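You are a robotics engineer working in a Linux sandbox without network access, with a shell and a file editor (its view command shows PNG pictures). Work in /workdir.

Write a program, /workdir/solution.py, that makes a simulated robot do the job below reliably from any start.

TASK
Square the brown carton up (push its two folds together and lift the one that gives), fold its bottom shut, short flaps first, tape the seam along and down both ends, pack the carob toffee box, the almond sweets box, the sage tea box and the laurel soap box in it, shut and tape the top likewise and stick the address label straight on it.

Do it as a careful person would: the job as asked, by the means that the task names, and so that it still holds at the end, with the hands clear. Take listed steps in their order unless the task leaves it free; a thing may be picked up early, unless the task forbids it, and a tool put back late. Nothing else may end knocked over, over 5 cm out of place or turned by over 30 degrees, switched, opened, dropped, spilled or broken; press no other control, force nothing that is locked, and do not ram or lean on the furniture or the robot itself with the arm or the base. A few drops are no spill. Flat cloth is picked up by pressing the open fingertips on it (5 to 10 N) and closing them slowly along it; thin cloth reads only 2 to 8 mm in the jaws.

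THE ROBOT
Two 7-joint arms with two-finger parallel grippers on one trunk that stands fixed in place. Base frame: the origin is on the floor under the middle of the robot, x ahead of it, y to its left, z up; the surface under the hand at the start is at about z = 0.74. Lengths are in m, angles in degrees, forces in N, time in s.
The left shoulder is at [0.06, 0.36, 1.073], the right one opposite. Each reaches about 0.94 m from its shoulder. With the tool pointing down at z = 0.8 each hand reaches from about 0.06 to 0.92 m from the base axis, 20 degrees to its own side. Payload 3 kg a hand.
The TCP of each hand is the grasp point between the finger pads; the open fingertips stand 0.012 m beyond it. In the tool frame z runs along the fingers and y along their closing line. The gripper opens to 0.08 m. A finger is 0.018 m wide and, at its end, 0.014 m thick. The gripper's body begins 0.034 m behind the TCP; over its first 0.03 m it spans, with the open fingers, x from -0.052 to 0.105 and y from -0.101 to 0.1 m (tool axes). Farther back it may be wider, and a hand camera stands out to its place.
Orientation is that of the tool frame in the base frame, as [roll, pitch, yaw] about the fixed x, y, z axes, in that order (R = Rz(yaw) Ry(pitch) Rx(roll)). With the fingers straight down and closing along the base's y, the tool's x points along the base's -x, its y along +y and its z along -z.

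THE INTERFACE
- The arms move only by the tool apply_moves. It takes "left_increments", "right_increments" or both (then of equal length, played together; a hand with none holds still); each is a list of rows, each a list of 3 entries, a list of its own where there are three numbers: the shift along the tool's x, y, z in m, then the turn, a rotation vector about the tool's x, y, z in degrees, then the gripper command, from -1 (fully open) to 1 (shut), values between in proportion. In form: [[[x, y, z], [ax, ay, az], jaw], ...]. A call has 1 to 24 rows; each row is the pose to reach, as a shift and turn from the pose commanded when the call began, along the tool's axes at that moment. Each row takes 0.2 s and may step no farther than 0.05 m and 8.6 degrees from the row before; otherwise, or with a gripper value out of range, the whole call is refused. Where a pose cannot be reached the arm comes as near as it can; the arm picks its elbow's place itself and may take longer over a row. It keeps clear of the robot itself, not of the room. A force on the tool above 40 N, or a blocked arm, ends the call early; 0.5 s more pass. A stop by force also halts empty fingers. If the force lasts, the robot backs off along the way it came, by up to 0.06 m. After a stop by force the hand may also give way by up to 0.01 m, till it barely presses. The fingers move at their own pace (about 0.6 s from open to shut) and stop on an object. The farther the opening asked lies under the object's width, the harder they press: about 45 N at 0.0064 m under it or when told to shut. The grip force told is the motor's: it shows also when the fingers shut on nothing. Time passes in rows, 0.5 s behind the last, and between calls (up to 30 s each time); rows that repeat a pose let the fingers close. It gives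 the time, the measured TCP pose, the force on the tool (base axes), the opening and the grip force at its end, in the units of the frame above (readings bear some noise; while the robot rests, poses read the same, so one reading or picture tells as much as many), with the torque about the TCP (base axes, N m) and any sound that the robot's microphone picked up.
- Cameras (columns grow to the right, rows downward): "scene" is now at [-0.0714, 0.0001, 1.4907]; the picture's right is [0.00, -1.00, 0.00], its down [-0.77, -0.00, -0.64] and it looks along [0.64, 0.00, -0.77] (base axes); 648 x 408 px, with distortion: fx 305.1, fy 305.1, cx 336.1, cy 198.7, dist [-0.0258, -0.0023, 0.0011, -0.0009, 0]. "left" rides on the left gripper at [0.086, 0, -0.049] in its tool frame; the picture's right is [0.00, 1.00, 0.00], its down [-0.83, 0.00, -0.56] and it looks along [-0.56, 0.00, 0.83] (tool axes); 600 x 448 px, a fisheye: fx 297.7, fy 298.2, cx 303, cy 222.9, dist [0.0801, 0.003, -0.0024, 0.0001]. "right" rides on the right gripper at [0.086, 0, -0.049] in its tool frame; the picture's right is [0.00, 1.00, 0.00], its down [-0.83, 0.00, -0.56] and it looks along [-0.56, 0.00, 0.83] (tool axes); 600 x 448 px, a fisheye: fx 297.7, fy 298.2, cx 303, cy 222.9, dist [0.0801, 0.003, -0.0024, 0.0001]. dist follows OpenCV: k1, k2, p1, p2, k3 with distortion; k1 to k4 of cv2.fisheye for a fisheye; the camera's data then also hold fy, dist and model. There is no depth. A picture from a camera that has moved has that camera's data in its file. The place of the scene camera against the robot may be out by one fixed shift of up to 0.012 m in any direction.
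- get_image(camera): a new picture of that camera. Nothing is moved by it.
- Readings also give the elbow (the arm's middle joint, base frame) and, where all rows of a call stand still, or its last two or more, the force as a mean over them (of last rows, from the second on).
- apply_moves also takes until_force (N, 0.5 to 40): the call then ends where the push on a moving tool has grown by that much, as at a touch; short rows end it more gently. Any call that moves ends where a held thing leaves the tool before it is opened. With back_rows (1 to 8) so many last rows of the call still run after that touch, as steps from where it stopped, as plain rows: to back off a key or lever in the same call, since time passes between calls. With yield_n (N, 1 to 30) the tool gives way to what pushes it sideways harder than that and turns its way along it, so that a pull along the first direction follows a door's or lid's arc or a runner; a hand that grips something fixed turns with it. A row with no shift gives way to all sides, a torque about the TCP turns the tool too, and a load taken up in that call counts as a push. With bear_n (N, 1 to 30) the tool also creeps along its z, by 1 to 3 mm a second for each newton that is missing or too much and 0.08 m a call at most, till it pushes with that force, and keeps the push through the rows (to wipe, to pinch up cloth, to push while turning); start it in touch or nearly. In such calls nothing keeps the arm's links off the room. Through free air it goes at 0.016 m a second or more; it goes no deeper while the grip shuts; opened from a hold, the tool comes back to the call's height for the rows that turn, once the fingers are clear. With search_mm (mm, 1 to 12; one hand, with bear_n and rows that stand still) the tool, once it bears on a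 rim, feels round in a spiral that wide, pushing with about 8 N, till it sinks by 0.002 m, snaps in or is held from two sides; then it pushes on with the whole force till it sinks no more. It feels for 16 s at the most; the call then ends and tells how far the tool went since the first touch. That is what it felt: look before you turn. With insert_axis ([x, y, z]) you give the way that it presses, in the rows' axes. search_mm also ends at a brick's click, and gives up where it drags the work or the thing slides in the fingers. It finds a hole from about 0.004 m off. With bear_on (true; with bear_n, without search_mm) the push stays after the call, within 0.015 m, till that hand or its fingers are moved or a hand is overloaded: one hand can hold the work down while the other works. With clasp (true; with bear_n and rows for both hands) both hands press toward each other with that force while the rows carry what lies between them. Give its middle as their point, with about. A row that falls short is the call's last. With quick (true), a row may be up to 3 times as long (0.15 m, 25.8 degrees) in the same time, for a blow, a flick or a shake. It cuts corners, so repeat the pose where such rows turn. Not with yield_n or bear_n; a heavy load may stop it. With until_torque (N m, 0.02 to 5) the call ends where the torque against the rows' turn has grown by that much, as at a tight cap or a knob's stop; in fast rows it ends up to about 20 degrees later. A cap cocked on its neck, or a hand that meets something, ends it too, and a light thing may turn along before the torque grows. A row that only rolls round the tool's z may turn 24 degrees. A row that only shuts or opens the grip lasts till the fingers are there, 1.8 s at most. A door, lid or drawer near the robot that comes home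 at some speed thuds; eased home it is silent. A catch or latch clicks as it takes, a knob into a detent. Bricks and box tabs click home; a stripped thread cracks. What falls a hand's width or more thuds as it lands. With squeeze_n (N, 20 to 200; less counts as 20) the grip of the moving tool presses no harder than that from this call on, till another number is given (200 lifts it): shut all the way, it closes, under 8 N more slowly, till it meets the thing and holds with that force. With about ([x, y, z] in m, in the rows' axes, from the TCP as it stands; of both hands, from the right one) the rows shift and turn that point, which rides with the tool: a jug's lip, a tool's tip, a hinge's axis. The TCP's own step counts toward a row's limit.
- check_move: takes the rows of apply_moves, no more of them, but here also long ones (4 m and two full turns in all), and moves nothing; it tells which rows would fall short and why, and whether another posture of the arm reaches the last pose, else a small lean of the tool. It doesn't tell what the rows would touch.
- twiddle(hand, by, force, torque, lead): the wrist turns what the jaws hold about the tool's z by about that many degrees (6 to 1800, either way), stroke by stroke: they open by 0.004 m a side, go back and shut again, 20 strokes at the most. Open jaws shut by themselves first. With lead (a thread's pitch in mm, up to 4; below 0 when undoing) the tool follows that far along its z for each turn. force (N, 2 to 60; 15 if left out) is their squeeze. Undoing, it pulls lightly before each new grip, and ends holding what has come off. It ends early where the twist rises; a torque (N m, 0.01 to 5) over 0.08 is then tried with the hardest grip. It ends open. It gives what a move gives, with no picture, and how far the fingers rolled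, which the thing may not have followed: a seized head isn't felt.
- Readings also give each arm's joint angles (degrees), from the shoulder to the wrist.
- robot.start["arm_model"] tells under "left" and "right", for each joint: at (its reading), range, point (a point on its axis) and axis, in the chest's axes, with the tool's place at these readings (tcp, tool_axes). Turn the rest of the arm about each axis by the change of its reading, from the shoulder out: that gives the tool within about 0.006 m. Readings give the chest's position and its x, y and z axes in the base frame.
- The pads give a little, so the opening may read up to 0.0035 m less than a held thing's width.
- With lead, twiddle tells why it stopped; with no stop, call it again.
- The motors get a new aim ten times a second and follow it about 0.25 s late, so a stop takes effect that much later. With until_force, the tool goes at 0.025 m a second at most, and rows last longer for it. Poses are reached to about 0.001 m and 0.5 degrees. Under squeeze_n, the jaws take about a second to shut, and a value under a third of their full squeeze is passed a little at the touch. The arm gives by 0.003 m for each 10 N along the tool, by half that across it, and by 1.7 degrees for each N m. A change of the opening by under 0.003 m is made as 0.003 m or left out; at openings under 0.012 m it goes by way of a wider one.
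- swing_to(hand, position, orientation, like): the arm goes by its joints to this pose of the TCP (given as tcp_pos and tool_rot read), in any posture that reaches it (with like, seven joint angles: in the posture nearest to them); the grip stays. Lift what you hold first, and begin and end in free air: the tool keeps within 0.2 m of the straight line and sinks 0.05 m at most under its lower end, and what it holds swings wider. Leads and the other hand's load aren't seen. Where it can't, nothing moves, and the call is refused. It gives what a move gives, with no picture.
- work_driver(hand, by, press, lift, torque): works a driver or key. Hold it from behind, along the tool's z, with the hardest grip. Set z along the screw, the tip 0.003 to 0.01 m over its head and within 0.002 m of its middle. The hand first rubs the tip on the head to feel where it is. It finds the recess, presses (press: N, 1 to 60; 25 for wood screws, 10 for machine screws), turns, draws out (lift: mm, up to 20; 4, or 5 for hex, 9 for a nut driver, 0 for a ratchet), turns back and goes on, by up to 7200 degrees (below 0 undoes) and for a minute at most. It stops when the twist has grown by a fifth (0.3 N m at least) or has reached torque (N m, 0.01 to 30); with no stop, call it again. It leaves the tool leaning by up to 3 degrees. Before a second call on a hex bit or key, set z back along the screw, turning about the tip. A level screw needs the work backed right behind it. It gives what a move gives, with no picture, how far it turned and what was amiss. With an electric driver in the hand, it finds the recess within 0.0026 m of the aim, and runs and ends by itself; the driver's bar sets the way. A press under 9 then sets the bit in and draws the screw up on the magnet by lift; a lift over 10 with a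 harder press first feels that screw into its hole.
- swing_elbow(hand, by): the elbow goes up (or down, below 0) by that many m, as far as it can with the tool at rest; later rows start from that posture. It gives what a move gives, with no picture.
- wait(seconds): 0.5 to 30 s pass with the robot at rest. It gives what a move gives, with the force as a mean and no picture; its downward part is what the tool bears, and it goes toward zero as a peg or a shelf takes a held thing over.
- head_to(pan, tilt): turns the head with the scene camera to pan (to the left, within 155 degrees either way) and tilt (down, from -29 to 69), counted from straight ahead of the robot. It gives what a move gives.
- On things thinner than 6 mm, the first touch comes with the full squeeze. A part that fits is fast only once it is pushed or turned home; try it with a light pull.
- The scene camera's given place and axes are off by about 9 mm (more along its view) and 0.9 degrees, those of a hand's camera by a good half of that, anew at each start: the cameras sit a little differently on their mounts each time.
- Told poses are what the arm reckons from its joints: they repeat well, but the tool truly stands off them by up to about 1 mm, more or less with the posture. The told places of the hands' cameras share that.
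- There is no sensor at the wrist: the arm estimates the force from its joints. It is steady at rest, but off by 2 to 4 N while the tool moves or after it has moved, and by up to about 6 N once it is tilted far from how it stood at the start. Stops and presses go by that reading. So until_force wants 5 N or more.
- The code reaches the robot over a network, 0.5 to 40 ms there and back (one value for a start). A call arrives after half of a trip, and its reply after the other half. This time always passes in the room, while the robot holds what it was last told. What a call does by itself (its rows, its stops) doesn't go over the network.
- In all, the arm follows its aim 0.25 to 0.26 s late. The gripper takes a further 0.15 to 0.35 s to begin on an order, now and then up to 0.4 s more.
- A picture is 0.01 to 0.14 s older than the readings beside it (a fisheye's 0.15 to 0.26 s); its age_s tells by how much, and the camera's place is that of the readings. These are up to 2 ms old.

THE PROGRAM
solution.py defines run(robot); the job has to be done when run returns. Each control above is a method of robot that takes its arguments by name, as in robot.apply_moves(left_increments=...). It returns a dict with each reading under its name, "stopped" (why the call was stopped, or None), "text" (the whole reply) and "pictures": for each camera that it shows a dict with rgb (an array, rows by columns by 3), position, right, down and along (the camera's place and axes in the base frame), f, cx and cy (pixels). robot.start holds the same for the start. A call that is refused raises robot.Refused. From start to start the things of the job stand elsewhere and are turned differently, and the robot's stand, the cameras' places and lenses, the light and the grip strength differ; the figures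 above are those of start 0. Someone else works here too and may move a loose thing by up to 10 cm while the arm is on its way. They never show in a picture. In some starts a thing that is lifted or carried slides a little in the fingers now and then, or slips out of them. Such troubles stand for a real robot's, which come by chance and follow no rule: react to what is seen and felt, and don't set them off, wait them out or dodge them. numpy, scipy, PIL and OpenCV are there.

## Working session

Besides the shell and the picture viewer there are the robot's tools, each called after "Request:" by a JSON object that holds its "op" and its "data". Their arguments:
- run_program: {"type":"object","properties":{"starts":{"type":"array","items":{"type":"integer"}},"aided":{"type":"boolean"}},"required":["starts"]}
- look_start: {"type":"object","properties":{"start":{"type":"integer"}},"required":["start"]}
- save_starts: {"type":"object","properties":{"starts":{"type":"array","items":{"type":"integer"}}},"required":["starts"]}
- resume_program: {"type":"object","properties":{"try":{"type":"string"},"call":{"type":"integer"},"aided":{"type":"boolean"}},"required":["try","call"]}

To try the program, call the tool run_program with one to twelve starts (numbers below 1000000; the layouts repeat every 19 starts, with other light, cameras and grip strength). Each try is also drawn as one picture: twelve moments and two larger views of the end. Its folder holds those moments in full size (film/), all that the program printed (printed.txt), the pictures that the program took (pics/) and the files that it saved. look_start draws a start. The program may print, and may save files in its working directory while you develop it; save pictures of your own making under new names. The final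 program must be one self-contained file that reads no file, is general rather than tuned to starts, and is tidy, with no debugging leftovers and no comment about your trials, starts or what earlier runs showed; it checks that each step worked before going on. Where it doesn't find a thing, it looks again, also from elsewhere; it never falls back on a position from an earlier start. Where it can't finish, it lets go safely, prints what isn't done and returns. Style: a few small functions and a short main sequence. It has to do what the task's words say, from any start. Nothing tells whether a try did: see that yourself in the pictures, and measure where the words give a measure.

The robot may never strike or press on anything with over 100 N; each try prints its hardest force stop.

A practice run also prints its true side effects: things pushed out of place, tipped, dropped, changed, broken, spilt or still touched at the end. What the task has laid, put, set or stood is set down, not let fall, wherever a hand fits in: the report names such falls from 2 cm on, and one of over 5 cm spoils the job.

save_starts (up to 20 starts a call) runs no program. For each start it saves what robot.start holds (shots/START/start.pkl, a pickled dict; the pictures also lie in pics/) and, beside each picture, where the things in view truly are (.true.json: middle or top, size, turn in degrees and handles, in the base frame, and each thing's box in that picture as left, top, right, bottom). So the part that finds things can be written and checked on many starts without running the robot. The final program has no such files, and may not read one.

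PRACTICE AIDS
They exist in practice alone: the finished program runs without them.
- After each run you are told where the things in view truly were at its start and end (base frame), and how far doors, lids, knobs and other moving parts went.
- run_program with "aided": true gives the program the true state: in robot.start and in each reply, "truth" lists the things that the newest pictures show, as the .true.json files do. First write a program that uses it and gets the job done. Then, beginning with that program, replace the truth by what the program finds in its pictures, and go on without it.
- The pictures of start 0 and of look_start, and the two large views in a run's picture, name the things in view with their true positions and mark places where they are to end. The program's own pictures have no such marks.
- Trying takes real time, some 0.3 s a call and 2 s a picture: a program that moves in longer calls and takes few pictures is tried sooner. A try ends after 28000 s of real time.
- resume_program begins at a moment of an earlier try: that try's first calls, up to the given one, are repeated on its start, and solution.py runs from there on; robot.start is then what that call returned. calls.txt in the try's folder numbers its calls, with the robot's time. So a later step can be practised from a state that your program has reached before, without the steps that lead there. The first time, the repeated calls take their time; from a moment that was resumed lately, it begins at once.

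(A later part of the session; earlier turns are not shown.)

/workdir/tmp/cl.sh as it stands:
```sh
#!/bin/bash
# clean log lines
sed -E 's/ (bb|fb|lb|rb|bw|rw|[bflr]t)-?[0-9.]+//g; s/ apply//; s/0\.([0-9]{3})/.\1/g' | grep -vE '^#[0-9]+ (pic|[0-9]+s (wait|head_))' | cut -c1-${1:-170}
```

```bash
cd /workdir && ls src && wc -l src/*.py && cat src/job.py
```

```text
arms.py
camera.py
dev.py
devrun.py
job.py
layout.py
main.py
motion.py
reach.py
scene.py
sight.py
strokes.py
   178 src/arms.py
   146 src/camera.py
    57 src/dev.py
    68 src/devrun.py
   391 src/job.py
   236 src/layout.py
    12 src/main.py
   105 src/motion.py
   137 src/reach.py
   151 src/scene.py
   158 src/sight.py
   283 src/strokes.py
  1922 total


CARRY = 0.97
BOTTOM_UP, TOP_UP = partial(standing, ON_FLAPS, 0), partial(standing, ON_BOTTOM, 90)
UPRIGHT, SPLAYED, CREASED = (90, 0, 0, 0, 0), (90, -48, 0, -48, 0), (90, -46, 30, -46, 30)
HALF_SHUT, FOLDED, SHUT = (90, -46, 55, -46, 55), (90, 44, 86, 44, 86), (90, 90, 90, 90, 90)


def set_down(scene, steps, jaw, height, force):
    """Lowers what a hand holds till it stands, and lets go of it."""
    arms, hand = scene.arms, scene.holder
    arms.play(steps[:-1])
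    arms.glide(hand, CREEP, steps[-1][hand], until_force=force)
    scene.hold()
    arms.play(releasing(hand, arms.aimed[hand], jaw, height))
    arms.settle()


def put_on_table(scene):
    """Puts the held box or tape gun at its place."""
    name, hand = scene.held, scene.holder
    scene.places[name] = scene.homes[name]
    grips = box_grips(scene.places[name]) if name in BOXES else [scene.places[name] @ GRIP]
    courses = [lowering(hand, hovering(grip, -0.001), CARRY) for grip in grips]
    set_down(scene, courses[scene.arms.ready(*courses)], 0.078 if name in BOXES else 0.05, 0.9, 10)
    scene.find(name, scene.view(hand))


def let_go(scene):
    """After a mishap the hands back off and put down what they still hold."""
    if scene.held in scene.homes and scene.arms.width(scene.holder) < 0.012:
        scene.hold()
    scene.arms.back_off(scene.holder)
    if scene.held in scene.homes:
        put_on_table(scene)
    scene.arms.withdraw()


def insist(step, scene, *given):
    """Makes a step, and makes it again after a mishap."""
    for tries in range(4):
        try:
            if tries:
                let_go(scene)
            return step(scene, *given)
        except Failed as trouble:
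            print(trouble)
    raise GivenUp


def finish(scene):
    try:
        insist(let_go, scene)
    except GivenUp:
        print("The hands could not be cleared.")


def free_box(scene, name):
    """Slides a box away from whatever leaves the hand no room to take it."""
    arms = scene.arms
    for _ in range(3):
        if grip_room(blocks_without(arms, name), scene.places[name]) > 0.008:
            return
        shift, yaws = choose_nudge(arms, scene.table, name, scene.places[name])
        ways = [(hand, yaw) for hand in HANDS for yaw in yaws]
        hand, yaw = ways[scene.at_thing(name, lambda: [nudging(hand, scene.places[name], shift, yaw) for hand, yaw in ways])]
        arms.play(nudging(hand, scene.places[name], shift, yaw))
        arms.settle()
        scene.find(name, scene.view(hand))


def take_box(scene, name, goal):
    """Picks a box up, if possible so that the hand can go straight on to a goal."""
    def picking(hand, k):
        grip = box_grips(scene.places[name])[k]
        return grasping(hand, grip, 0.078) + lifting(hand, grip, CARRY)

    arms = scene.arms
    if name not in arms.blocks:
        scene.find(name)
    free_box(scene, name)
    ways = [(hand, k, lowering(hand, goal, CARRY)) for hand in handy(arms, scene.places[name]) or HANDS for k in (0, 1)]
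    direct = [(hand, k, rest) for hand, k, rest in ways if arms.plan(picking(hand, k) + rest, [name, "carton"])[0] > 0]
    if not direct:
        arms.withdraw()
    ways = direct or [(hand, k, []) for hand, k, rest in ways if arms.plan(rest, [name, "carton"], -0.1)[0] > 0]
    check(ways, f"no hand can bring the {name} to its place")
    hand, k, _ = ways[scene.at_thing(name, lambda: [picking(hand, k) + rest for hand, k, rest in ways])]
    arms.play(picking(hand, k)[:-2], squeeze_n=20)
    check(abs(arms.width(hand) - BOXES[name][1]) < 0.006, f"the {name} is not in the hand")
    scene.hold(name, hand)
    scene.homes[name] = scene.places[name]
    arms.play(picking(hand, k)[-2:])


def park_box(scene, name, needed):
    arms = scene.arms
    spots = parking_spots(arms, scene.table, name, needed, scene.bench)
    options = [(hand, B) for hand in handy(arms, scene.places[name]) or HANDS for B in [B for B in spots if hand in handy(arms, B)][:20]]
    spot = next((B for hand, B in options if arms.plan(lowering(hand, box_grips(B)[1], CARRY), [name])[0] > 0), None)
    check(spot is not None, f"there is no room for the {name}")
    take_box(scene, name, box_grips(spot)[1])
    scene.homes[name] = spot
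    put_on_table(scene)


def clear_boxes(scene, steps):
    """Parks the boxes that stand where the carton or the hands are to go."""
    blocks, needed = scene.arms.blocks, np.vstack([scene.needed, low_down(swept(steps)) - [0, 0, 0, 0.008]])
    for name in sorted(set(BOXES) & set(blocks), key=lambda name: -grip_room(blocks_without(scene.arms, name), scene.places[name])):
        if clearance(needed, blocks[name]) < 0.012:
            insist(park_box, scene, name, needed)


def work(scene, courses, *states, goal=None, play=Arms.play):
    """Goes through one of some courses on the carton, then looks whether it is in one of the states that this leads to or as it was."""
    clear_boxes(scene, courses()[0])
    steps = scene.at_carton(courses)
    before = scene.shape, scene.angles
    scene.expect(scene.carton, before, *states)
    play(scene.arms, steps)
    scene.arms.settle()
    scene.expect(scene.carton if goal is None else goal, *states, before)
    scene.look()


def look_around(scene):
    scene.survey()
    scene.calibrate()
    scene.survey()


def choose_places(scene):
    """The weaker the jaws, the farther the tape gun has to lean over to press on the last wall without prying them open."""
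    arms = scene.arms
    arms.play(way("right", EASY, arms.aimed["right"], jaw=0), squeeze_n=200)
    arms.settle()
    lean = np.interp(arms.reading["right_gripper_force"], [16, 22], [78, 56])
    scene.bench, scene.lean = choose_bench(arms, scene.table, scene.places, lean)


def lay_out(scene):
    """Makes room, and drags the flat carton to where both hands can work on it."""
    arms = scene.arms
    goal, route = choose_opening(arms, scene.table, scene.carton, scene.bench), []
    for _ in range(7):
        if len(route) < 2 or not close(scene.carton, route[0], 0.03, 10):
            route = [scene.carton] if close(scene.carton, goal, 0.012, 4) else choose_route(arms, scene.table, scene.carton, goal)
            scene.needed = needed_room(route, scene.bench)
        if len(route) == 1:
            return
        route = route[1:]
        work(scene, lambda: drags(scene.carton, route[0]), (lying, [2]), goal=route[0])
    raise Failed("the carton does not follow the hands")


def roll(arms, steps):
    """Rolls the carton over, with the hands as much closer together as it takes to feel a firm hold."""
    def squeeze():
        return (arms.force("right") - arms.force("left")) @ line / 2

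    line = unit(steps[3]["right"][:3, 3] - steps[3]["left"][:3, 3])
    arms.play(steps[:3])
    rest = squeeze()
    arms.play(steps[3:4])
    closer = np.clip((13 + rest - squeeze()) / 4000, 0, 0.004) * line
    arms.play([{**step, "left": shifted(step["left"], closer), "right": shifted(step["right"], -closer)} for step in steps[3:]])


def rim(scene):
    return at_level(scene.carton, BOTTOM_RIM if scene.shape is BOTTOM_UP else TOP_RIM)


def bring_to_bench(scene):
    for _ in range(4):
        if close(scene.carton, scene.bench, 0.012, 4) and abs(scene.angles[0] - 90) < 5:
            return
        work(scene, lambda: [both(carrying, rim(scene), at_level(scene.bench, rim(scene)[2, 3]), scene.angles[0])],
             (scene.shape, UPRIGHT), goal=scene.bench, play=partial(Arms.play, squeeze_n=20))
    raise Failed("the carton does not follow the hands")


def shove_back(scene):
    """Slides the carton back to its place if it was moved after its flaps were folded."""
    for _ in range(3):
        if not close(scene.carton, scene.bench, 0.025, 8):
            height = rim(scene)[2, 3] - 0.012
            work(scene, lambda: [both(shoving, at_level(scene.carton, height), at_level(scene.bench, height))],
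                 (scene.shape, scene.angles), goal=scene.bench, play=roll)


def square_up(scene):
    """Opens the flat carton into a tube and stands that bottom up."""
    def stroke():
        angle = scene.angles[0]
        if angle < 15:
            return lambda: [opening(scene.carton)], [(lying, [24]), (lying, [50])], Arms.play
        if angle < 63:
            return lambda: [overbending(scene.carton, scene.angles[0])], [(lying, [76]), (lying, [50])], Arms.play
        return lambda: standing_up(scene.carton, scene.angles[0]), [(BOTTOM_UP, UPRIGHT)], roll

    for _ in range(7):
        if scene.shape is BOTTOM_UP:
            return bring_to_bench(scene)
        courses, states, play = stroke()
        if any(scene.arms.plan(steps, ("carton", *BOXES), -0.1)[0] > 0 for steps in courses()):
            work(scene, courses, *states, play=play)
        else:
            scene.arms.withdraw()
            lay_out(scene)
    raise Failed("the carton does not stay square")


def turn_over(scene):
    for _ in range(5):
        if scene.shape is TOP_UP:
            return bring_to_bench(scene)
        quarter = int(scene.shape is on_end)
        state, goal = [((on_end, ()), scene.bench @ pose(-0.035 * X)), ((TOP_UP, UPRIGHT), scene.bench)][quarter]
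        work(scene, lambda: turning_over(scene.carton, scene.bench, quarter), state, goal=goal, play=roll)
    raise Failed("the carton does not turn over")


def splay(scene):
    work(scene, lambda: [both(splaying, rim(scene))], (scene.shape, SPLAYED))
    check(max(scene.angles[1::2]) < -30, "the long flaps do not stay out of the way")


def fold_short_flaps(scene):
    if scene.shape is BOTTOM_UP:
        work(scene, lambda: [both(creasing, rim(scene))], (scene.shape, CREASED))
    work(scene, lambda: [both(short_folding, rim(scene), 0.014 if scene.shape is BOTTOM_UP else 0.003)], (scene.shape, HALF_SHUT))
    check(min(scene.angles[2::2]) > 35 and abs(scene.angles[0] - 90) < 8, "the short flaps do not stay folded")


def fold_long_flaps(scene):
    work(scene, lambda: [long_folding(rim(scene), 96 if scene.shape is BOTTOM_UP else 91)], (scene.shape, FOLDED))
    check(min(scene.angles[1::2]) > 25, "the long flaps do not stay folded")


class Strip:
    """Leads the tape gun over the carton and feels with its roller where the walls and the top really are."""

    def __init__(self, arms, C, lean):
        self.arms, self.C, self.lean, self.grip, self.rest = arms, C, lean, GRIP, None

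    def play(self, *stages):
        for stage in stages:
            self.arms.play(taping(self.C, self.lean, self.grip)[stage])

    def roller(self):
        return placed(self.arms.aimed["right"] @ np.linalg.inv(self.grip), ROLLER)

    def senses(self):
        return np.r_[self.arms.force("right") / 1.5, np.array(self.arms.reading["right_torque"]) / 0.12, self.arms.width("right")]

    def push(self, normal):
        """The push on the roller, from force and torque; weak jaws that give way to it count as more of it."""
        normal, change = self.C[:3, :3] @ normal, self.senses() - self.rest
        each = np.r_[normal / 1.5, np.cross(self.roller() - self.arms.aimed["right"][:3, 3], normal) / 0.12]
        return change[:6] @ each / (each @ each) + 4000 * change[6]

    def feel(self, step, done, place):
        """Steps on till something is felt, and takes the roller to be at a place along that way then."""
        for _ in range(20):
            if done():
                axis = np.abs(unit(step))
                self.C = self.C @ pose(axis * (placed(np.linalg.inv(self.C), self.roller()) - place))
                return
            self.arms.play(way("right", CREEP, shifted(self.arms.aimed["right"], self.C[:3, :3] @ step)))
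        raise Failed("the tape gun does not meet the carton")

    def press(self, normal, stage):
        """Presses the roller on an end and rolls along that, then presses harder till tape is heard to come off the roll."""
        self.rest = self.senses()
        self.feel(-0.002 * normal, lambda: self.push(normal) > 6.5, 0.11 * normal)
        self.arms.heard = ""
        self.play(stage)
        if "rip" not in self.arms.heard:
            self.feel(-0.002 * normal, lambda: "rip" in self.arms.heard or self.push(normal) > 12, 0.11 * normal)
        return "rip" in self.arms.heard

    def lay(self):
        height = self.C[2, 3]
        self.play("near", "before")
        check(self.press(-X, "up"), "the tape does not stick")
        self.play("rim")
        self.feel(0.004 * Z, lambda: self.push(-X) < 3.5, 0.008)
        self.play("onto")
        self.feel(0.003 * Z, lambda: self.push(-X) < 4.5, 0.021)
        self.rest = self.senses()
        self.feel(-0.0015 * Z, lambda: self.push(Z) > 6, 0.0115)
        longer = self.C[2, 3] - height
        self.C, self.grip = hovering(self.C, -longer), pose(-longer * X) @ self.grip
        self.play("start", "along", "over")
        down = self.press(X, "down")
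        self.play("cut", "away")
        check(down, "the tape does not go down the end")

    def leave(self):
        """Takes the gun off the carton, outward first if it is beside that."""
        s, _, h = placed(np.linalg.inv(self.C), self.roller())
        out = shifted(self.arms.aimed["right"], 0.03 * np.sign(s) * (abs(s) > LONG) * self.C[:3, 0])
        if h < 0.08:
            self.arms.glide("right", SLOW, out, hovering(out, 0.1 - h))


def take_gun(scene):
    arms = scene.arms
    if "tape gun" not in arms.blocks:
        scene.find("tape gun")
    scene.at_thing("tape gun", lambda: [taking_gun(scene.places["tape gun"])])
    steps = taking_gun(scene.places["tape gun"])
    arms.play(steps[:-2], squeeze_n=200)
    check(0.018 < arms.width("right") < 0.026, "the tape gun is not in the hand")
    scene.hold("tape gun", "right", handle_distances(scene.view("right")))
    scene.homes.setdefault("tape gun", scene.places["tape gun"])
    arms.play(steps[-2:])
    scene.look_at_grip()


def tape(scene):
    shove_back(scene)
    take_gun(scene)
    scene.at_carton(lambda: [sum(taping(rim(scene), scene.lean).values(), [])])
    strip = Strip(scene.arms, rim(scene), scene.lean)
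    try:
        strip.lay()
    finally:
        strip.leave()
    scene.expect(scene.carton, (scene.shape, SHUT), (scene.shape, FOLDED))
    scene.arms.settle()
    scene.look()
    check(min(scene.angles[1::2]) > 66, "the tape does not hold the flaps down")


def return_gun(scene):
    if not scene.held:
        scene.find("tape gun")
        if close(scene.places["tape gun"], scene.homes["tape gun"], 0.045, 25):
            return
        take_gun(scene)
    put_on_table(scene)


def pack_box(scene, name, end, under):
    def course():
        goal = at_level(scene.carton, max(0.8, TABLE + 0.01 + under + BOXES[name][2])) @ pose([end * 0.043, 0, 0], aim(-Z, -end * X))
        return lowering(scene.holder or "left", goal, CARRY)

    if name not in scene.arms.blocks:
        scene.find(name)
    if (np.abs(placed(np.linalg.inv(scene.carton), scene.places[name][:3, 3])[:2]) < [LONG, WIDE]).all():
        return scene.arms.blocks.pop(name)
    take_box(scene, name, course()[-1]["left"])
    set_down(scene, scene.at_carton(lambda: [course()]), 0.062, CARRY, 25)


def pack(scene):
    scene.arms.withdraw()
    stacks = {1: 0, -1: 0}
    for name, end in zip(BOXES, (1, 1, -1, -1)):
        insist(pack_box, scene, name, end, stacks[end])
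        stacks[end] += BOXES[name][2]


def take_label(scene):
    arms = scene.arms
    grips = [grip for grip in LABEL_GRIPS if any(arms.plan(sticking(F, grip), ["carton"])[0] > 0 for F in label_spots(scene.carton))]
    check(grips, "the hands cannot bring the label to the carton")
    grip = grips[scene.at_thing("label", lambda: [peeling(scene.places["label"], grip) for grip in grips])]
    arms.play(peeling(scene.places["label"], grip), squeeze_n=20)
    scene.hold("address label", "left", grip)


def stick_label(scene):
    if not scene.held:
        shove_back(scene)
        take_label(scene)
    steps = scene.at_carton(lambda: [sticking(F, scene.grip) for F in label_spots(scene.carton)])
    scene.arms.play(steps)
    scene.hold()
    scene.arms.settle()
    scene.look()
    view = scene.view("right")
    found = [(F, match_label(view, F)) for F in label_spots(scene.carton)]
    check(any(L is not None and close(L, F, 0.025, 6) for F, L in found), "the label does not sit straight on the carton")


STEPS = [look_around, choose_places, lay_out, square_up, splay, fold_short_flaps, fold_long_flaps, tape, return_gun, turn_over,
         splay, pack, fold_short_flaps, fold_long_flaps, tape, return_gun, stick_label]
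```

```bash
cd /workdir && sed -n '/STEP 16/,$p' runs/084_start32/log.txt | sh tmp/cl.sh 200 | head -80
```

```text
STEP 16 stick_label call 155 t 1207.1
#156 1213s L[.488 .179 .915] F[-0.3 2.9 -2.3] w50 lw87.4
  ready 1 / 2 3.61 l0r0 0s
  note label (.599,.182,1) err[0 1] 0.5
#159 1215s L[.489 .178 .916] F[-0.5 3.6 -2.0] w50 lw87.4
#160 1217s L[.520 .179 .845] F[-2.3 2.8 -2.7] w50 lw87.4
#161 1219s L[.551 .180 .830] F[-1.9 3.0 -0.3] w50 lw87.4
#162 1224s L[.515 .178 .876] F[0.8 3.4 -2.2] w0 lw87.4
#163 1227s L[.495 .178 .966] F[-0.9 4.5 -1.1] w0 lw87.4
#164 1230s L[.495 .179 1.137] F[0.0 0.1 -2.7] w0 lw87.4
  REFUSED it found no way there; nothing moved
#165 1233s swing L[.533 .084 1.119] F[-0.2 2.8 0.7] w0 lw87.4
#166 1236s swing L[.451 -.122 1.137] F[0.7 0.7 1.8] w0 lw87.4
#167 1237s L[.451 -.121 .960] F[-0.3 -1.2 1.6] w0 lw87.4
  enter left True dq [-1  0  1  0  0  0  0] [ 33  17   6  92  41  87 -23]
#168 1240s R[.359 -.185 .980] F[-0.2 -1.3 0.6] w80 lw87.4
  ready 1 / 2 2.75 l2r0 1s
  look top (.461,-.160,-143) [ 93 101 111 105  89] sh0.97 err[4 -0] yaw0.5 tilt90 lw87 1s
#174 1243s L[.454 -.124 .960] F[-1.0 -0.4 0.3] w0 lw87.4
#175 1244s R[.361 -.185 .978] F[-0.3 -1.5 1.3] w80 lw87.4
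#176 1247s L[.480 -.104 .865] F[0.1 2.0 -0.2] w0 lw87.4
#177 1250s R[.409 -.149 .868] F[-2.2 -1.1 2.7] w30 lw87.4
#178 1251s R[.409 -.149 .849] F[-2.0 -1.4 11.6] w29 lw87.4
#179 1254s L[.503 -.086 .862] F[-2.5 -0.4 2.2] w14 lw87.4
#180 1256s L[.511 .090 1.015] F[-1.2 -2.4 1.0] w14 lw87.4
#181 1257s R[.409 -.149 .868] F[0.3 -0.4 -1.2] w30 lw87.4
#182 1258s R[.441 -.125 .868] F[-2.0 -1.2 1.6] w30 lw87.4
#183 1260s R[.441 -.126 .849] F[-1.2 -1.1 1.1] w30 lw87.4 stopped in row 6 (right hand): the force on the tool passed its limit at 40 N (the readings are from after the stop); the commande
  FAILED a move was stopped (stopped in row 6 (right hand): the force on the tool passed its limit at 40 N (the readings are from after the stop); the commande run:1904 insist:1439 stick_label:1775 pl
a move was stopped (stopped in row 6 (right hand): the force on the tool passed its limit at 40 N (the readings are from after the stop); the commanded pose is now the measured one)
#184 1261s L[.511 .089 1.015] F[-1.8 -2.2 1.3] w14 lw87.4
#185 1264s R[.438 -.134 .958] F[-0.7 -0.4 -0.1] w30 lw87.4
#187 1269s L[.520 .399 1.137] F[-0.5 0.2 1.2] w14 lw87.4
#188 1272s R[.520 -.400 1.137] F[0.5 0.4 -0.1] w30 lw87.4
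  WITHDRAW ['3.48 l0r0'] [0.97, 0.8, 0.97]
  LET GO done
#189 1275s R[.403 -.243 .979] F[0.2 -3.0 1.0] w80 lw87.4
#190 1279s L[.496 -.180 .961] F[-0.6 1.1 2.2] w14 lw87.4
  ready 0 / 2 3.52 r0l0 1s
  FAILED the label has stayed on its feeder stick_label:1774 at_carton:1390 approach:1384 <lambda>:1390 look_at_grip:1376 [] [0.97, 0.97, 0.8, 0.97]
the label has stayed on its feeder
#194 1285s L[.513 -.168 1.061] F[0.9 1.0 0.5] w30 lw87.4
#195 1286s R[.403 -.243 .979] F[0.4 -2.9 1.0] w80 lw87.4
#197 1291s L[.522 .400 1.136] F[1.0 -0.7 0.0] w30 lw87.4
#198 1293s R[.521 -.400 1.137] F[-1.4 -0.3 0.7] w80 lw87.4
  WITHDRAW [] [0.97, 0.8, 0.97]
  LET GO done
#199 1296s L[.522 .401 1.135] F[-0.2 1.3 0.0] w50 lw87.4
#200 1298s swing L[.489 .178 1.137] F[-1.4 3.7 -1.2] w50 lw87.4
#201 1300s L[.490 .180 .915] F[-0.9 2.8 -1.5] w50 lw87.4
  enter left True dq [-1  0  1  0  1  0  0] [ 29 -32  -5 153 -52  25 -24]
  ready 0 / 2 3.35 l2r0 0s
#205 1305s L[.480 .461 1.159] F[-0.4 0.0 0.3] w50 lw87.4
#206 1307s R[.480 -.460 1.160] F[0.3 0.9 -0.6] w80
  ready 0 / 1 3.59 l0r0 0s
#218 1318s L[.420 .149 1.101] F[0.0 0.7 0.2] w50
  ready 0 / 1 3.63 l0r0 0s
  note label (.453,-.147,37) err[8 -16] 0.3
  NOT POISED []
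#221 1322s L[.365 -.214 .914] F[-0.6 4.4 -1.9] w50 lw87.4
  ready 0 / 2 3.56 l0r0 0s
#227 1330s L[.480 .459 1.161] F[0.2 0.2 -0.9] w50
#228 1331s R[.480 -.460 1.160] F[1.2 0.2 0.5] w80
  ready 0 / 1 3.61 l0r0 0s
#240 1342s L[.419 .150 1.101] F[-0.8 0.5 -0.3] w50
  ready 0 / 1 3.63 l0r0 0s
  note label (.453,-.148,37) err[8 -17] -0.1
  NOT POISED []
#243 1345s L[.521 .400 1.137] F[0.6 -0.2 0.2] w50
#244 1346s R[.520 -.400 1.160] F[-1.9 0.6 0.2] w80 lw87.4
  WITHDRAW [] [0.97, 0.8, 0.97]
#245 1351s L[.365 -.214 .916] F[-2.5 3.1 -1.4] w50 lw87.4
  ready 0 / 2 3.58 l0r0 0s
#251 1359s L[.481 .460 1.160] F[-0.1 1.4 1.9] w50 lw87.4
#252 1360s R[.480 -.460 1.160] F[-0.5 0.6 0.9] w80
  ready 0 / 1 3.60 l0r0 0s
#264 1371s L[.421 .149 1.100] F[-0.8 0.5 1.7] w50
  ready 0 / 1 3.63 l0r0 0s
  note label (.453,-.147,37) err[8 -16] 0.1
  NOT POISED []
```

```bash
cd /workdir && cat src/strokes.py
```

```text
FAST, BRISK, EASY, SLOW, CREEP = 0.04, 0.025, 0.015, 0.008, 0.004


def way(hand, pace, *poses, jaw=None, wary=False):
    """Steps of one hand; the pace is in m a row, and wary steps end at a touch."""
    return [{hand: T, "pace": pace, "jaws": {} if jaw is None else {hand: jaw}, "wary": wary} for T in poses]


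def both(stroke, *given):
    """Steps of a stroke that the two hands make together."""
    return joined(*(stroke(hand, *given) for hand in HANDS))


def joined(one, other):
    return [{**a, **b, "jaws": {**a["jaws"], **b["jaws"]}} for a, b in zip(one, other)]


def leaning(C, point, out, tilt, edge=0):
    """Fingertips at a point of a frame, the wrist leaning toward the camera's side."""
    R = aim(-Z * np.cos(np.radians(tilt)) - out * np.sin(np.radians(tilt)), out)
    return C @ tool_at(point, R, (edge, 0, TIP))


def hovering(T, high):
    return shifted(T, high * Z)


def grasping(hand, T, jaw):
    return way(hand, FAST, hovering(T, 0.09), jaw=jaw) + way(hand, EASY, hovering(T, 0.05)) + way(hand, 0.005, T, wary=True) + way(hand, CREEP, T, jaw=0)


def box_grips(B):
    return [B @ pose(0.001 * Z, aim(-Z, sign * X)) for sign in (1, -1)]


def nudging(hand, B, shift, yaw):
    """Fingertips press on a box and slide it."""
    held = tool_at(B[:3, 3] - 0.002 * Z, aim(-Z, turn(Z, yaw)[:, 0]))
    return (way(hand, FAST, hovering(held, 0.09), jaw=0.012) + way(hand, SLOW, hovering(held, 0.007)) + way(hand, 0.0007, held)
            + way(hand, SLOW, shifted(held, shift)) + way(hand, EASY, shifted(held, shift + 0.09 * Z)))


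def lifting(hand, T, height):
    return way(hand, 0.01, hovering(T, 0.04)) + way(hand, BRISK, hovering(T, height - T[2, 3]))


def lowering(hand, T, height):
    return way(hand, BRISK, hovering(T, height - T[2, 3]), hovering(T, 0.04)) + way(hand, CREEP, T)


def releasing(hand, T, jaw, height):
    return way(hand, EASY, T, jaw=jaw) + way(hand, 0.012, hovering(T, 0.05)) + way(hand, BRISK, hovering(T, height - T[2, 3]))


def dragging(hand, F, G, askew=0):
    """Fingertips press on the flat carton and take it from one pose to another."""
    middle = placed(F, 0.075 * X)
    across = level(*middle, askew - 90 - bearing((np.linalg.inv(F) @ G)[:, 0]) / 2)
    held = leaning(across, [SIDE[hand] * 0.08, 0, 0.007], SIDE[hand] * X, 5)
    track = [T @ np.linalg.inv(F) @ held for T in leg(F, G, 4)]
    return (way(hand, FAST, hovering(held, 0.16), jaw=0.03) + way(hand, EASY, hovering(held, 0.03)) + way(hand, CREEP, held)
            + way(hand, 0.012, *track) + way(hand, EASY, hovering(track[-1], 0.03)) + way(hand, FAST, hovering(track[-1], 0.16)))


def backing(F, tilt, back=0.0, height=0.0):
    """The left fingers stand behind the fold that stays on the table."""
    return leaning(F, [-0.102 - back, 0, height + 0.0023 + 0.018 * np.sin(np.radians(tilt))], -X, tilt, -FINGER)


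def free_fold(angle, push, height):
    return np.array([0.102 + 0.15 * np.cos(np.radians(angle)) - push, 0, height + 0.15 * np.sin(np.radians(angle))])


def opening(F):
    """The hands push the two folds together, and the right one takes its fold up."""
    def step(pace, angle, push, tilt, back=0.0, height=0.0):
        right = leaning(F, free_fold(angle, push, height - 0.003), -X, np.interp(angle, [10, 40], [7, 0]), FINGER)
        return joined(way("left", pace, backing(F, tilt, back, height), jaw=0.04), way("right", pace, right, jaw=0.04))
    rise = [(2, 0, 5), (2, 0.016, 5), (5, 0.021, 5), (8, 0.021, 5), (12, 0.018, 5), (17, 0.013, 5), (25, 0.009, 5), (35, 0.006, 8),
            (50, 0.004, 20), (65, 0.002, 23), (78, 0.002, 23), (60, -0.008, 23), (45, -0.02, 23)]
    return (step(FAST, 2, -0.015, 5, 0.015, 0.12) + step(BRISK, 2, -0.015, 5, 0.015, 0.04) + step(SLOW, 2, -0.015, 5, 0.015)
            + sum((step(0.006, *given) for given in rise), []) + way("right", BRISK, leaning(F, free_fold(45, -0.04, 0.1), -X, 0)))


def straddling(F, angle, push, press, tilt=15, width=0.04):
    """The right fingers astride the free fold: the outer one pushes it, the inner one holds it down."""
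    t, k = np.radians([angle, tilt])
    edge = 0.002 * np.sin(t) if angle < 90 else 0.004 / np.tan(t / 2) - 0.002
    across = width / np.cos(k) if angle < 90 - tilt else width * np.sin(t + k) / np.sin(t)
    R = aim([-np.sin(k), 0, -np.cos(k)], -Y)
    return F @ tool_at(free_fold(angle, push + across - edge, 0.008 - press), R, (0, width / 2, TIP))


def overbending(F, angle):
    """Bends the carton's creases well past square, so that it rests about square."""
    first = straddling(F, angle, -0.015, 0.004)
    arc = [(angle, 0.003, 0.006, 0), (45, 0.006, 0.005, 0), (65, 0.004, 0.001, 0), (78, 0.003, 0.001, 0), (85, 0.003, 0.003, 0.004), (92, 0.003, 0.004, 0.016), (98, 0.002, 0.0055, 0.04)]
    arc = arc[:1] + [given for given in arc[1:] if given[0] > angle]
    last = straddling(F, 79, 0, 0.001)
    return (joined(way("left", FAST, backing(F, 23, 0.01, 0.1), jaw=0.04), way("right", FAST, hovering(first, 0.08), jaw=0.04))
            + joined(way("left", SLOW, backing(F, 23, 0.01), *(backing(F, 23, given[3]) for given in arc)),
                     way("right", SLOW, first, *(straddling(F, *given[:3]) for given in arc)))
            + way("left", FAST, backing(F, 0, 0.11, 0.2)) + way("right", SLOW, *(straddling(F, a, 0, 0.004) for a in (110, 122, 132)))
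            + way("right", 0.007, *(straddling(F, a, 0, 0.003) for a in (120, 105, 90)), last, last @ pose(-0.02 * Z)) + way("right", FAST, last @ pose(-0.12 * Z)))


def rolling_over(hand, A, B, half, lean, tilt=35):
    """The hands clasp two walls and roll the carton a quarter turn about the line between them, which goes from one pose to another."""
    def clasp(F, lean, spare, lift):
        T = leaning(np.eye(4), [SIDE[hand] * (half + spare), 0, 0], SIDE[hand] * X, tilt, -FINGER)
        return shifted(F, lift * Z) @ turned(T, np.zeros(3), X, lean)
    top = max(A[2, 3], B[2, 3]) + 0.045
    arc = [clasp(F, lean - 15 * k, -0.003, top - F[2, 3]) for k, F in enumerate([A] + leg(A, B, 6))]
    end = lean - 90
    return (way(hand, FAST, clasp(A, 0.7 * lean, 0.055, 0.17), clasp(A, lean, 0.045, 0.03), jaw=0.042) + way(hand, 0.01, clasp(A, lean, 0.025, 0))
            + way(hand, CREEP, clasp(A, lean, -0.003, 0)) + way(hand, EASY, *arc, clasp(B, end, -0.003, 0.015))
            + way(hand, CREEP, clasp(B, end, -0.003, 0)) + way(hand, 0.006, clasp(B, end, 0.02, 0.003)) + way(hand, FAST, clasp(B, 0.7 * end, 0.055, 0.17)))


def knob_at(hand, F, lean=0, spare=-0.002, lift=0):
    """The knob on the back of a hand against its long wall."""
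    g = SIDE[hand]
    R = turn(Y, lean) @ turn(X, -15 * g) @ aim(-Z, g * Y)
    return hovering(F, lift) @ tool_at([0, g * (0.079 + spare), 0], R, (-0.052, 0, -0.045))


def clasping(hand, A, lean):
    return (way(hand, FAST, knob_at(hand, at_level(A, 1.05), lean / 2, 0.04), knob_at(hand, A, lean, 0.03, 0.03), jaw=0.012)
            + way(hand, 0.01, knob_at(hand, A, lean, 0.02)) + way(hand, CREEP, knob_at(hand, A, lean)))


def unclasping(hand, B, lean):
    return way(hand, 0.006, knob_at(hand, B, lean, 0.02, 0.005)) + way(hand, FAST, knob_at(hand, at_level(B, 1.05), lean, 0.04))


def tipping(hand, A, edge, lever, lean):
    """The hands clasp the long walls at a pose, turn the carton in the air and roll it down over its lowest edge."""
    arc = [edge @ pose(turn(Y, -a) @ lever) for a in (70, 80, 90)]
    flight = [at_level(F, TABLE + np.linalg.norm(lever) + 0.012) for F in [A] + leg(A, arc[0], 5)]
    poses = [knob_at(hand, F, lean - a) for F, a in zip(flight + arc, (0, 14, 28, 42, 56, 70, 70, 60, 48))]
    return clasping(hand, A, lean) + way(hand, 0.012, *poses[:6]) + way(hand, 0.006, *poses[6:]) + unclasping(hand, arc[2], lean - 48)


def shoving(hand, A, B):
    """The hands clasp the long walls and slide the carton from one pose to another."""
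    return clasping(hand, A, 0) + way(hand, SLOW, *(knob_at(hand, F) for F in leg(A, B, 4))) + unclasping(hand, B, 0)


def on_long_flap(hand, C, angle, inside, radius=0.056):
    """Fingertips on the inner or outer face of the hand's long flap, which stands at an angle from upright."""
    g, a, face = SIDE[hand], np.radians(angle), -0.002 if inside else 0.002
    point = [0, g * (WIDE - radius * np.sin(a) + face * np.cos(a)), radius * np.cos(a) + face * np.sin(a)]
    tilt = np.interp(angle, [-40, 40, 70], [10, 25, 40]) if hand == "right" else 10
    return leaning(C, point, g * Y, tilt, FINGER if inside or angle > 90 - tilt else -FINGER)


def splaying(hand, C):
    """Bends the long flaps outward, out of the way."""
    arc = [on_long_flap(hand, C, a, True) for a in (18, 0, -25, -50, -75, -100)]
    return way(hand, FAST, hovering(arc[0], 0.07), jaw=0.012) + way(hand, EASY, *arc, hovering(arc[-1], 0.13))


def creasing(hand, C, jaw=0.07):
    """One finger starts a short flap off; the other stands against the flap's side edge, so that the tube cannot fold up."""
    g = SIDE[hand]
    R = turn(Z, 13) @ aim(-Z, g * X)
    tips = [(-0.02, 0.01, 0.12), (-0.02, 0.01, 0.051), (-0.004, 0.01, 0.051), (0, 0, 0.051), (0.01, 0, 0.051), (0.03, 0, 0.044), (0.045, 0, 0.026),
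            (0.05, 0, 0.016), (0.04, 0.004, 0.05), (0.02, 0.006, 0.12)]
    poses = [C @ tool_at([g * (LONG - u), g * (0.004 + spare), h], R, (-FINGER, jaw / 2, TIP)) for u, spare, h in tips]
    return way(hand, FAST, poses[0], jaw=jaw) + way(hand, 0.012, *poses[1:])


def short_folding(hand, C, dip):
    g = SIDE[hand]
    tips = [(-0.02, 0.12, -8), (-0.02, 0.051, -8), (0.01, 0.051, 0), (0.03, 0.044, 2), (0.044, 0.026, 4), (0.052, 0.002, 5),
            (0.052, -dip, 5), (0.048, 0.1, 3)]
    poses = [leaning(C, [g * (LONG - u), 0, h], g * X, tilt, -FINGER) for u, h, tilt in tips]
    return way(hand, FAST, poses[0], jaw=0.03) + way(hand, EASY, *poses[1:6]) + way(hand, 0.005, poses[6]) + way(hand, EASY, poses[7])


def long_folding(C, last=96):
    """The right hand brings its long flap over the short ones that the left holds down; then the left folds its own."""
    def sweep(hand):
        edge = [(WIDE + FLAP * np.sin(a), FLAP * np.cos(a) - 0.019) for a in np.radians([75, 60, 45, 30, 15])]
        rise = [leaning(C, [0, SIDE[hand] * n, h], SIDE[hand] * Y, 10, -FINGER) for n, h in edge]
        fold = [on_long_flap(hand, C, a, False, r) for a, r in ((10, 0.056), (40, 0.055), (70, 0.048), (last, 0.042))]
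        return [hovering(rise[0], 0.11)] + rise + fold + [shifted(fold[-1], 0.11 * Z + 0.05 * SIDE[hand] * C[:3, 1])]
    right, left = sweep("right"), sweep("left")
    hold = [leaning(C, [0, n, h], -Y, 0) for n, h in ((-0.045, 0.12), (-0.045, 0.05), (-0.045, -0.004), (-0.057, 0.05))]
    return (way("right", FAST, right[0], jaw=0.012) + way("left", FAST, hold[0], jaw=0.08) + way("left", EASY, *hold[1:3]) + way("right", EASY, *right[1:9])
            + way("left", EASY, hold[3], left[0]) + way("right", EASY, right[9]) + way("left", EASY, *left[1:10], jaw=0.012)
            + joined(way("left", EASY, left[10]), way("right", EASY, right[10])))


ROLLER = np.array([0.142, -0.049, 0])
GRIP = pose([-0.024, -0.017, 0.004], aim(turn(Y, -6) @ -Z, -X))


def taking_gun(G):
    """The right hand looks at the tape gun from above, then takes its handle with a fingertip up against the roll, which braces the grip."""
    above, behind, braced = (G @ pose(shift) @ GRIP for shift in ([0.06, 0, 0.17], -0.011 * X, 0.004 * X))
    return (way("right", FAST, above, jaw=0.06) + grasping("right", behind, 0.06)[:3] + way("right", 0.002, braced, jaw=0.03)
            + way("right", CREEP, braced, jaw=0) + lifting("right", braced, 0.97))


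def gunning(C, grip, pace, *places):
    """Steps with the gun's roller at places (along the seam, above it, forward lean of the handle)."""
    spins = [turn(Y, lean) @ np.column_stack([-Z, -X, Y]) for _, _, lean in places]
    return way("right", pace, *(C @ pose([s, 0, h] - R @ ROLLER, R) @ grip for (s, h, _), R in zip(places, spins)))


def taping(C, lean, grip=GRIP):
    """The stages of laying a strip up one end, along the seam and down the other end, while the left hand holds the carton."""
    def left(pace, s, *places):
        return way("left", pace, *(leaning(C, [s, n, h], turn(Z, 30) @ -X, 18, FINGER) for n, h in places), jaw=0.07)

    roll = partial(gunning, C, grip)
    return dict(
        near=left(EASY, 0.065, (0, 0.12), (0, 0.02)) + left(0.005, 0.065, (0, -0.006)) + roll(EASY, (-0.145, 0.1, 0), (-0.145, -0.01, 0), (-0.14, -0.044, 0)),
        before=roll(CREEP, (-0.13, -0.044, 0)),
        up=roll(0.003, (-0.11, -0.024, 0)),
        rim=roll(0.006, (-0.11, -0.008, 0)),
        onto=roll(0.006, (-0.11, 0.019, 0), (-0.103, 0.022, 0), (-0.092, 0.021, 0)),
        start=roll(0.006, (-0.07, 0.0105, 0)),
        along=left(BRISK, 0.065, (0, 0.02), (-0.2, 0.05)) + roll(0.01, (0.085, 0.0105, 10)),
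        over=left(FAST, -0.065, (-0.2, 0.06), (-0.05, 0.05)) + left(EASY, -0.065, (0, 0.03), (0, 0.01)) + left(CREEP, -0.065, (0, -0.005))
        + roll(0.006, (0.1, 0.01, 30), (0.112, 0.015, 48), (0.122, 0.003, lean), (0.123, -0.012, lean)) + roll(CREEP, (0.121, -0.012, lean)),
        down=roll(0.003, (0.108, -0.037, lean)),
        cut=roll(CREEP, (0.11, -0.047, 56), (0.111, -0.047, 47), (0.113, -0.047, 40)),
        away=roll(EASY, (0.14, -0.045, 38), (0.15, 0.1, 20)) + left(EASY, -0.065, (0, 0.12)))


def gun_balls():
    middles = [(-0.135, -0.017), (-0.09, -0.017), (0.01, 0.009), (0.064, 0.009), (0.037, 0.036), (0.037, -0.018), (0.095, -0.02), (0.128, -0.036)]
    balls = np.array([[x, y, 0, 0.031 if x > 0 else 0.022] for x, y in middles])
    balls[:, :3] = placed(np.linalg.inv(GRIP), balls[:, :3])
    return np.vstack([HAND_BALLS, balls])


def carrying(hand, C, goal, square=90):
    """The hands pinch the short flaps, pull the tube square and slide it to a goal."""
    def pinch(share, height=0.053):
        along = SIDE[hand] * turn(Z, square + share * (91 - square)) @ X
        return leaning(blend(C, goal, share), SIDE[hand] * LONG * X + 0.05 * along + height * Z, along, 10)

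    track = [pinch(share) for share in np.linspace(0, 1, 2 + int(gap(C, goal)[1] / 6))]
    return (way(hand, FAST, pinch(0, 0.13), jaw=0.04) + way(hand, EASY, track[0]) + way(hand, EASY, track[0], jaw=0)
            + way(hand, 0.011, *track[1:]) + way(hand, EASY, track[-1], jaw=0.03) + way(hand, FAST, pinch(1, 0.13)))


LABEL_GRIPS = [level(0, 0, 0, roll) for roll in (0, 180)]


def slanted(F, grip, *places):
    """Poses of a hand that points down at half a right angle along a frame's x, its jaws one above the other."""
    return [F @ pose([s, 0, h], aim(X - Z, Y)) @ grip for s, h in places]


def peeling(L, grip):
    """The left hand takes the label by the end that juts out from the feeder and draws it off."""
    poses = slanted(L, grip, (-0.11, 0.1), (-0.08, 0.03), (-0.049, 0.0145), (-0.085, 0.06), (-0.105, 0.15))
    return (way("left", FAST, poses[0], jaw=0.05) + way("left", EASY, poses[1]) + way("left", 0.006, poses[2])
            + way("left", CREEP, *poses[2:4], jaw=0) + way("left", SLOW, poses[4]))


def sticking(F, grip):
    """The left hand trails the label onto a frame; the right presses its far end down, then the rest of it."""
    def tips(s, h):
        return leaning(F, [s, 0, h], turn(Z, 35) @ X, 15, FINGER)

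    def dab(s):
        return way("right", EASY, tips(s, 0.02), jaw=0.03) + way("right", CREEP, tips(s, -0.0025)) + way("right", EASY, tips(s, 0.02))

    poses = slanted(F, grip, (-0.016, 0.125), (-0.016, 0.098), (-0.034, 0.069), (-0.046, 0.045), (-0.049, 0.03), (-0.078, 0.027), (-0.088, 0.06))
    return (way("left", EASY, poses[0]) + way("right", FAST, tips(0.1, 0.13), jaw=0.08) + way("left", SLOW, *poses[1:5]) + dab(0.04)[:2]
            + way("left", CREEP, *poses[4:6], jaw=0.014) + way("left", BRISK, poses[6], shifted(poses[6], 0.17 * Y + 0.12 * Z))
            + dab(0.04)[2:] + dab(0) + dab(-0.04) + way("right", BRISK, tips(0.04, 0.13), jaw=0.08))


def label_spots(C):
    return [at_level(C, TOP_RIM) @ pose([0, n, 0.002]) for n in (0.036, -0.036)]
```

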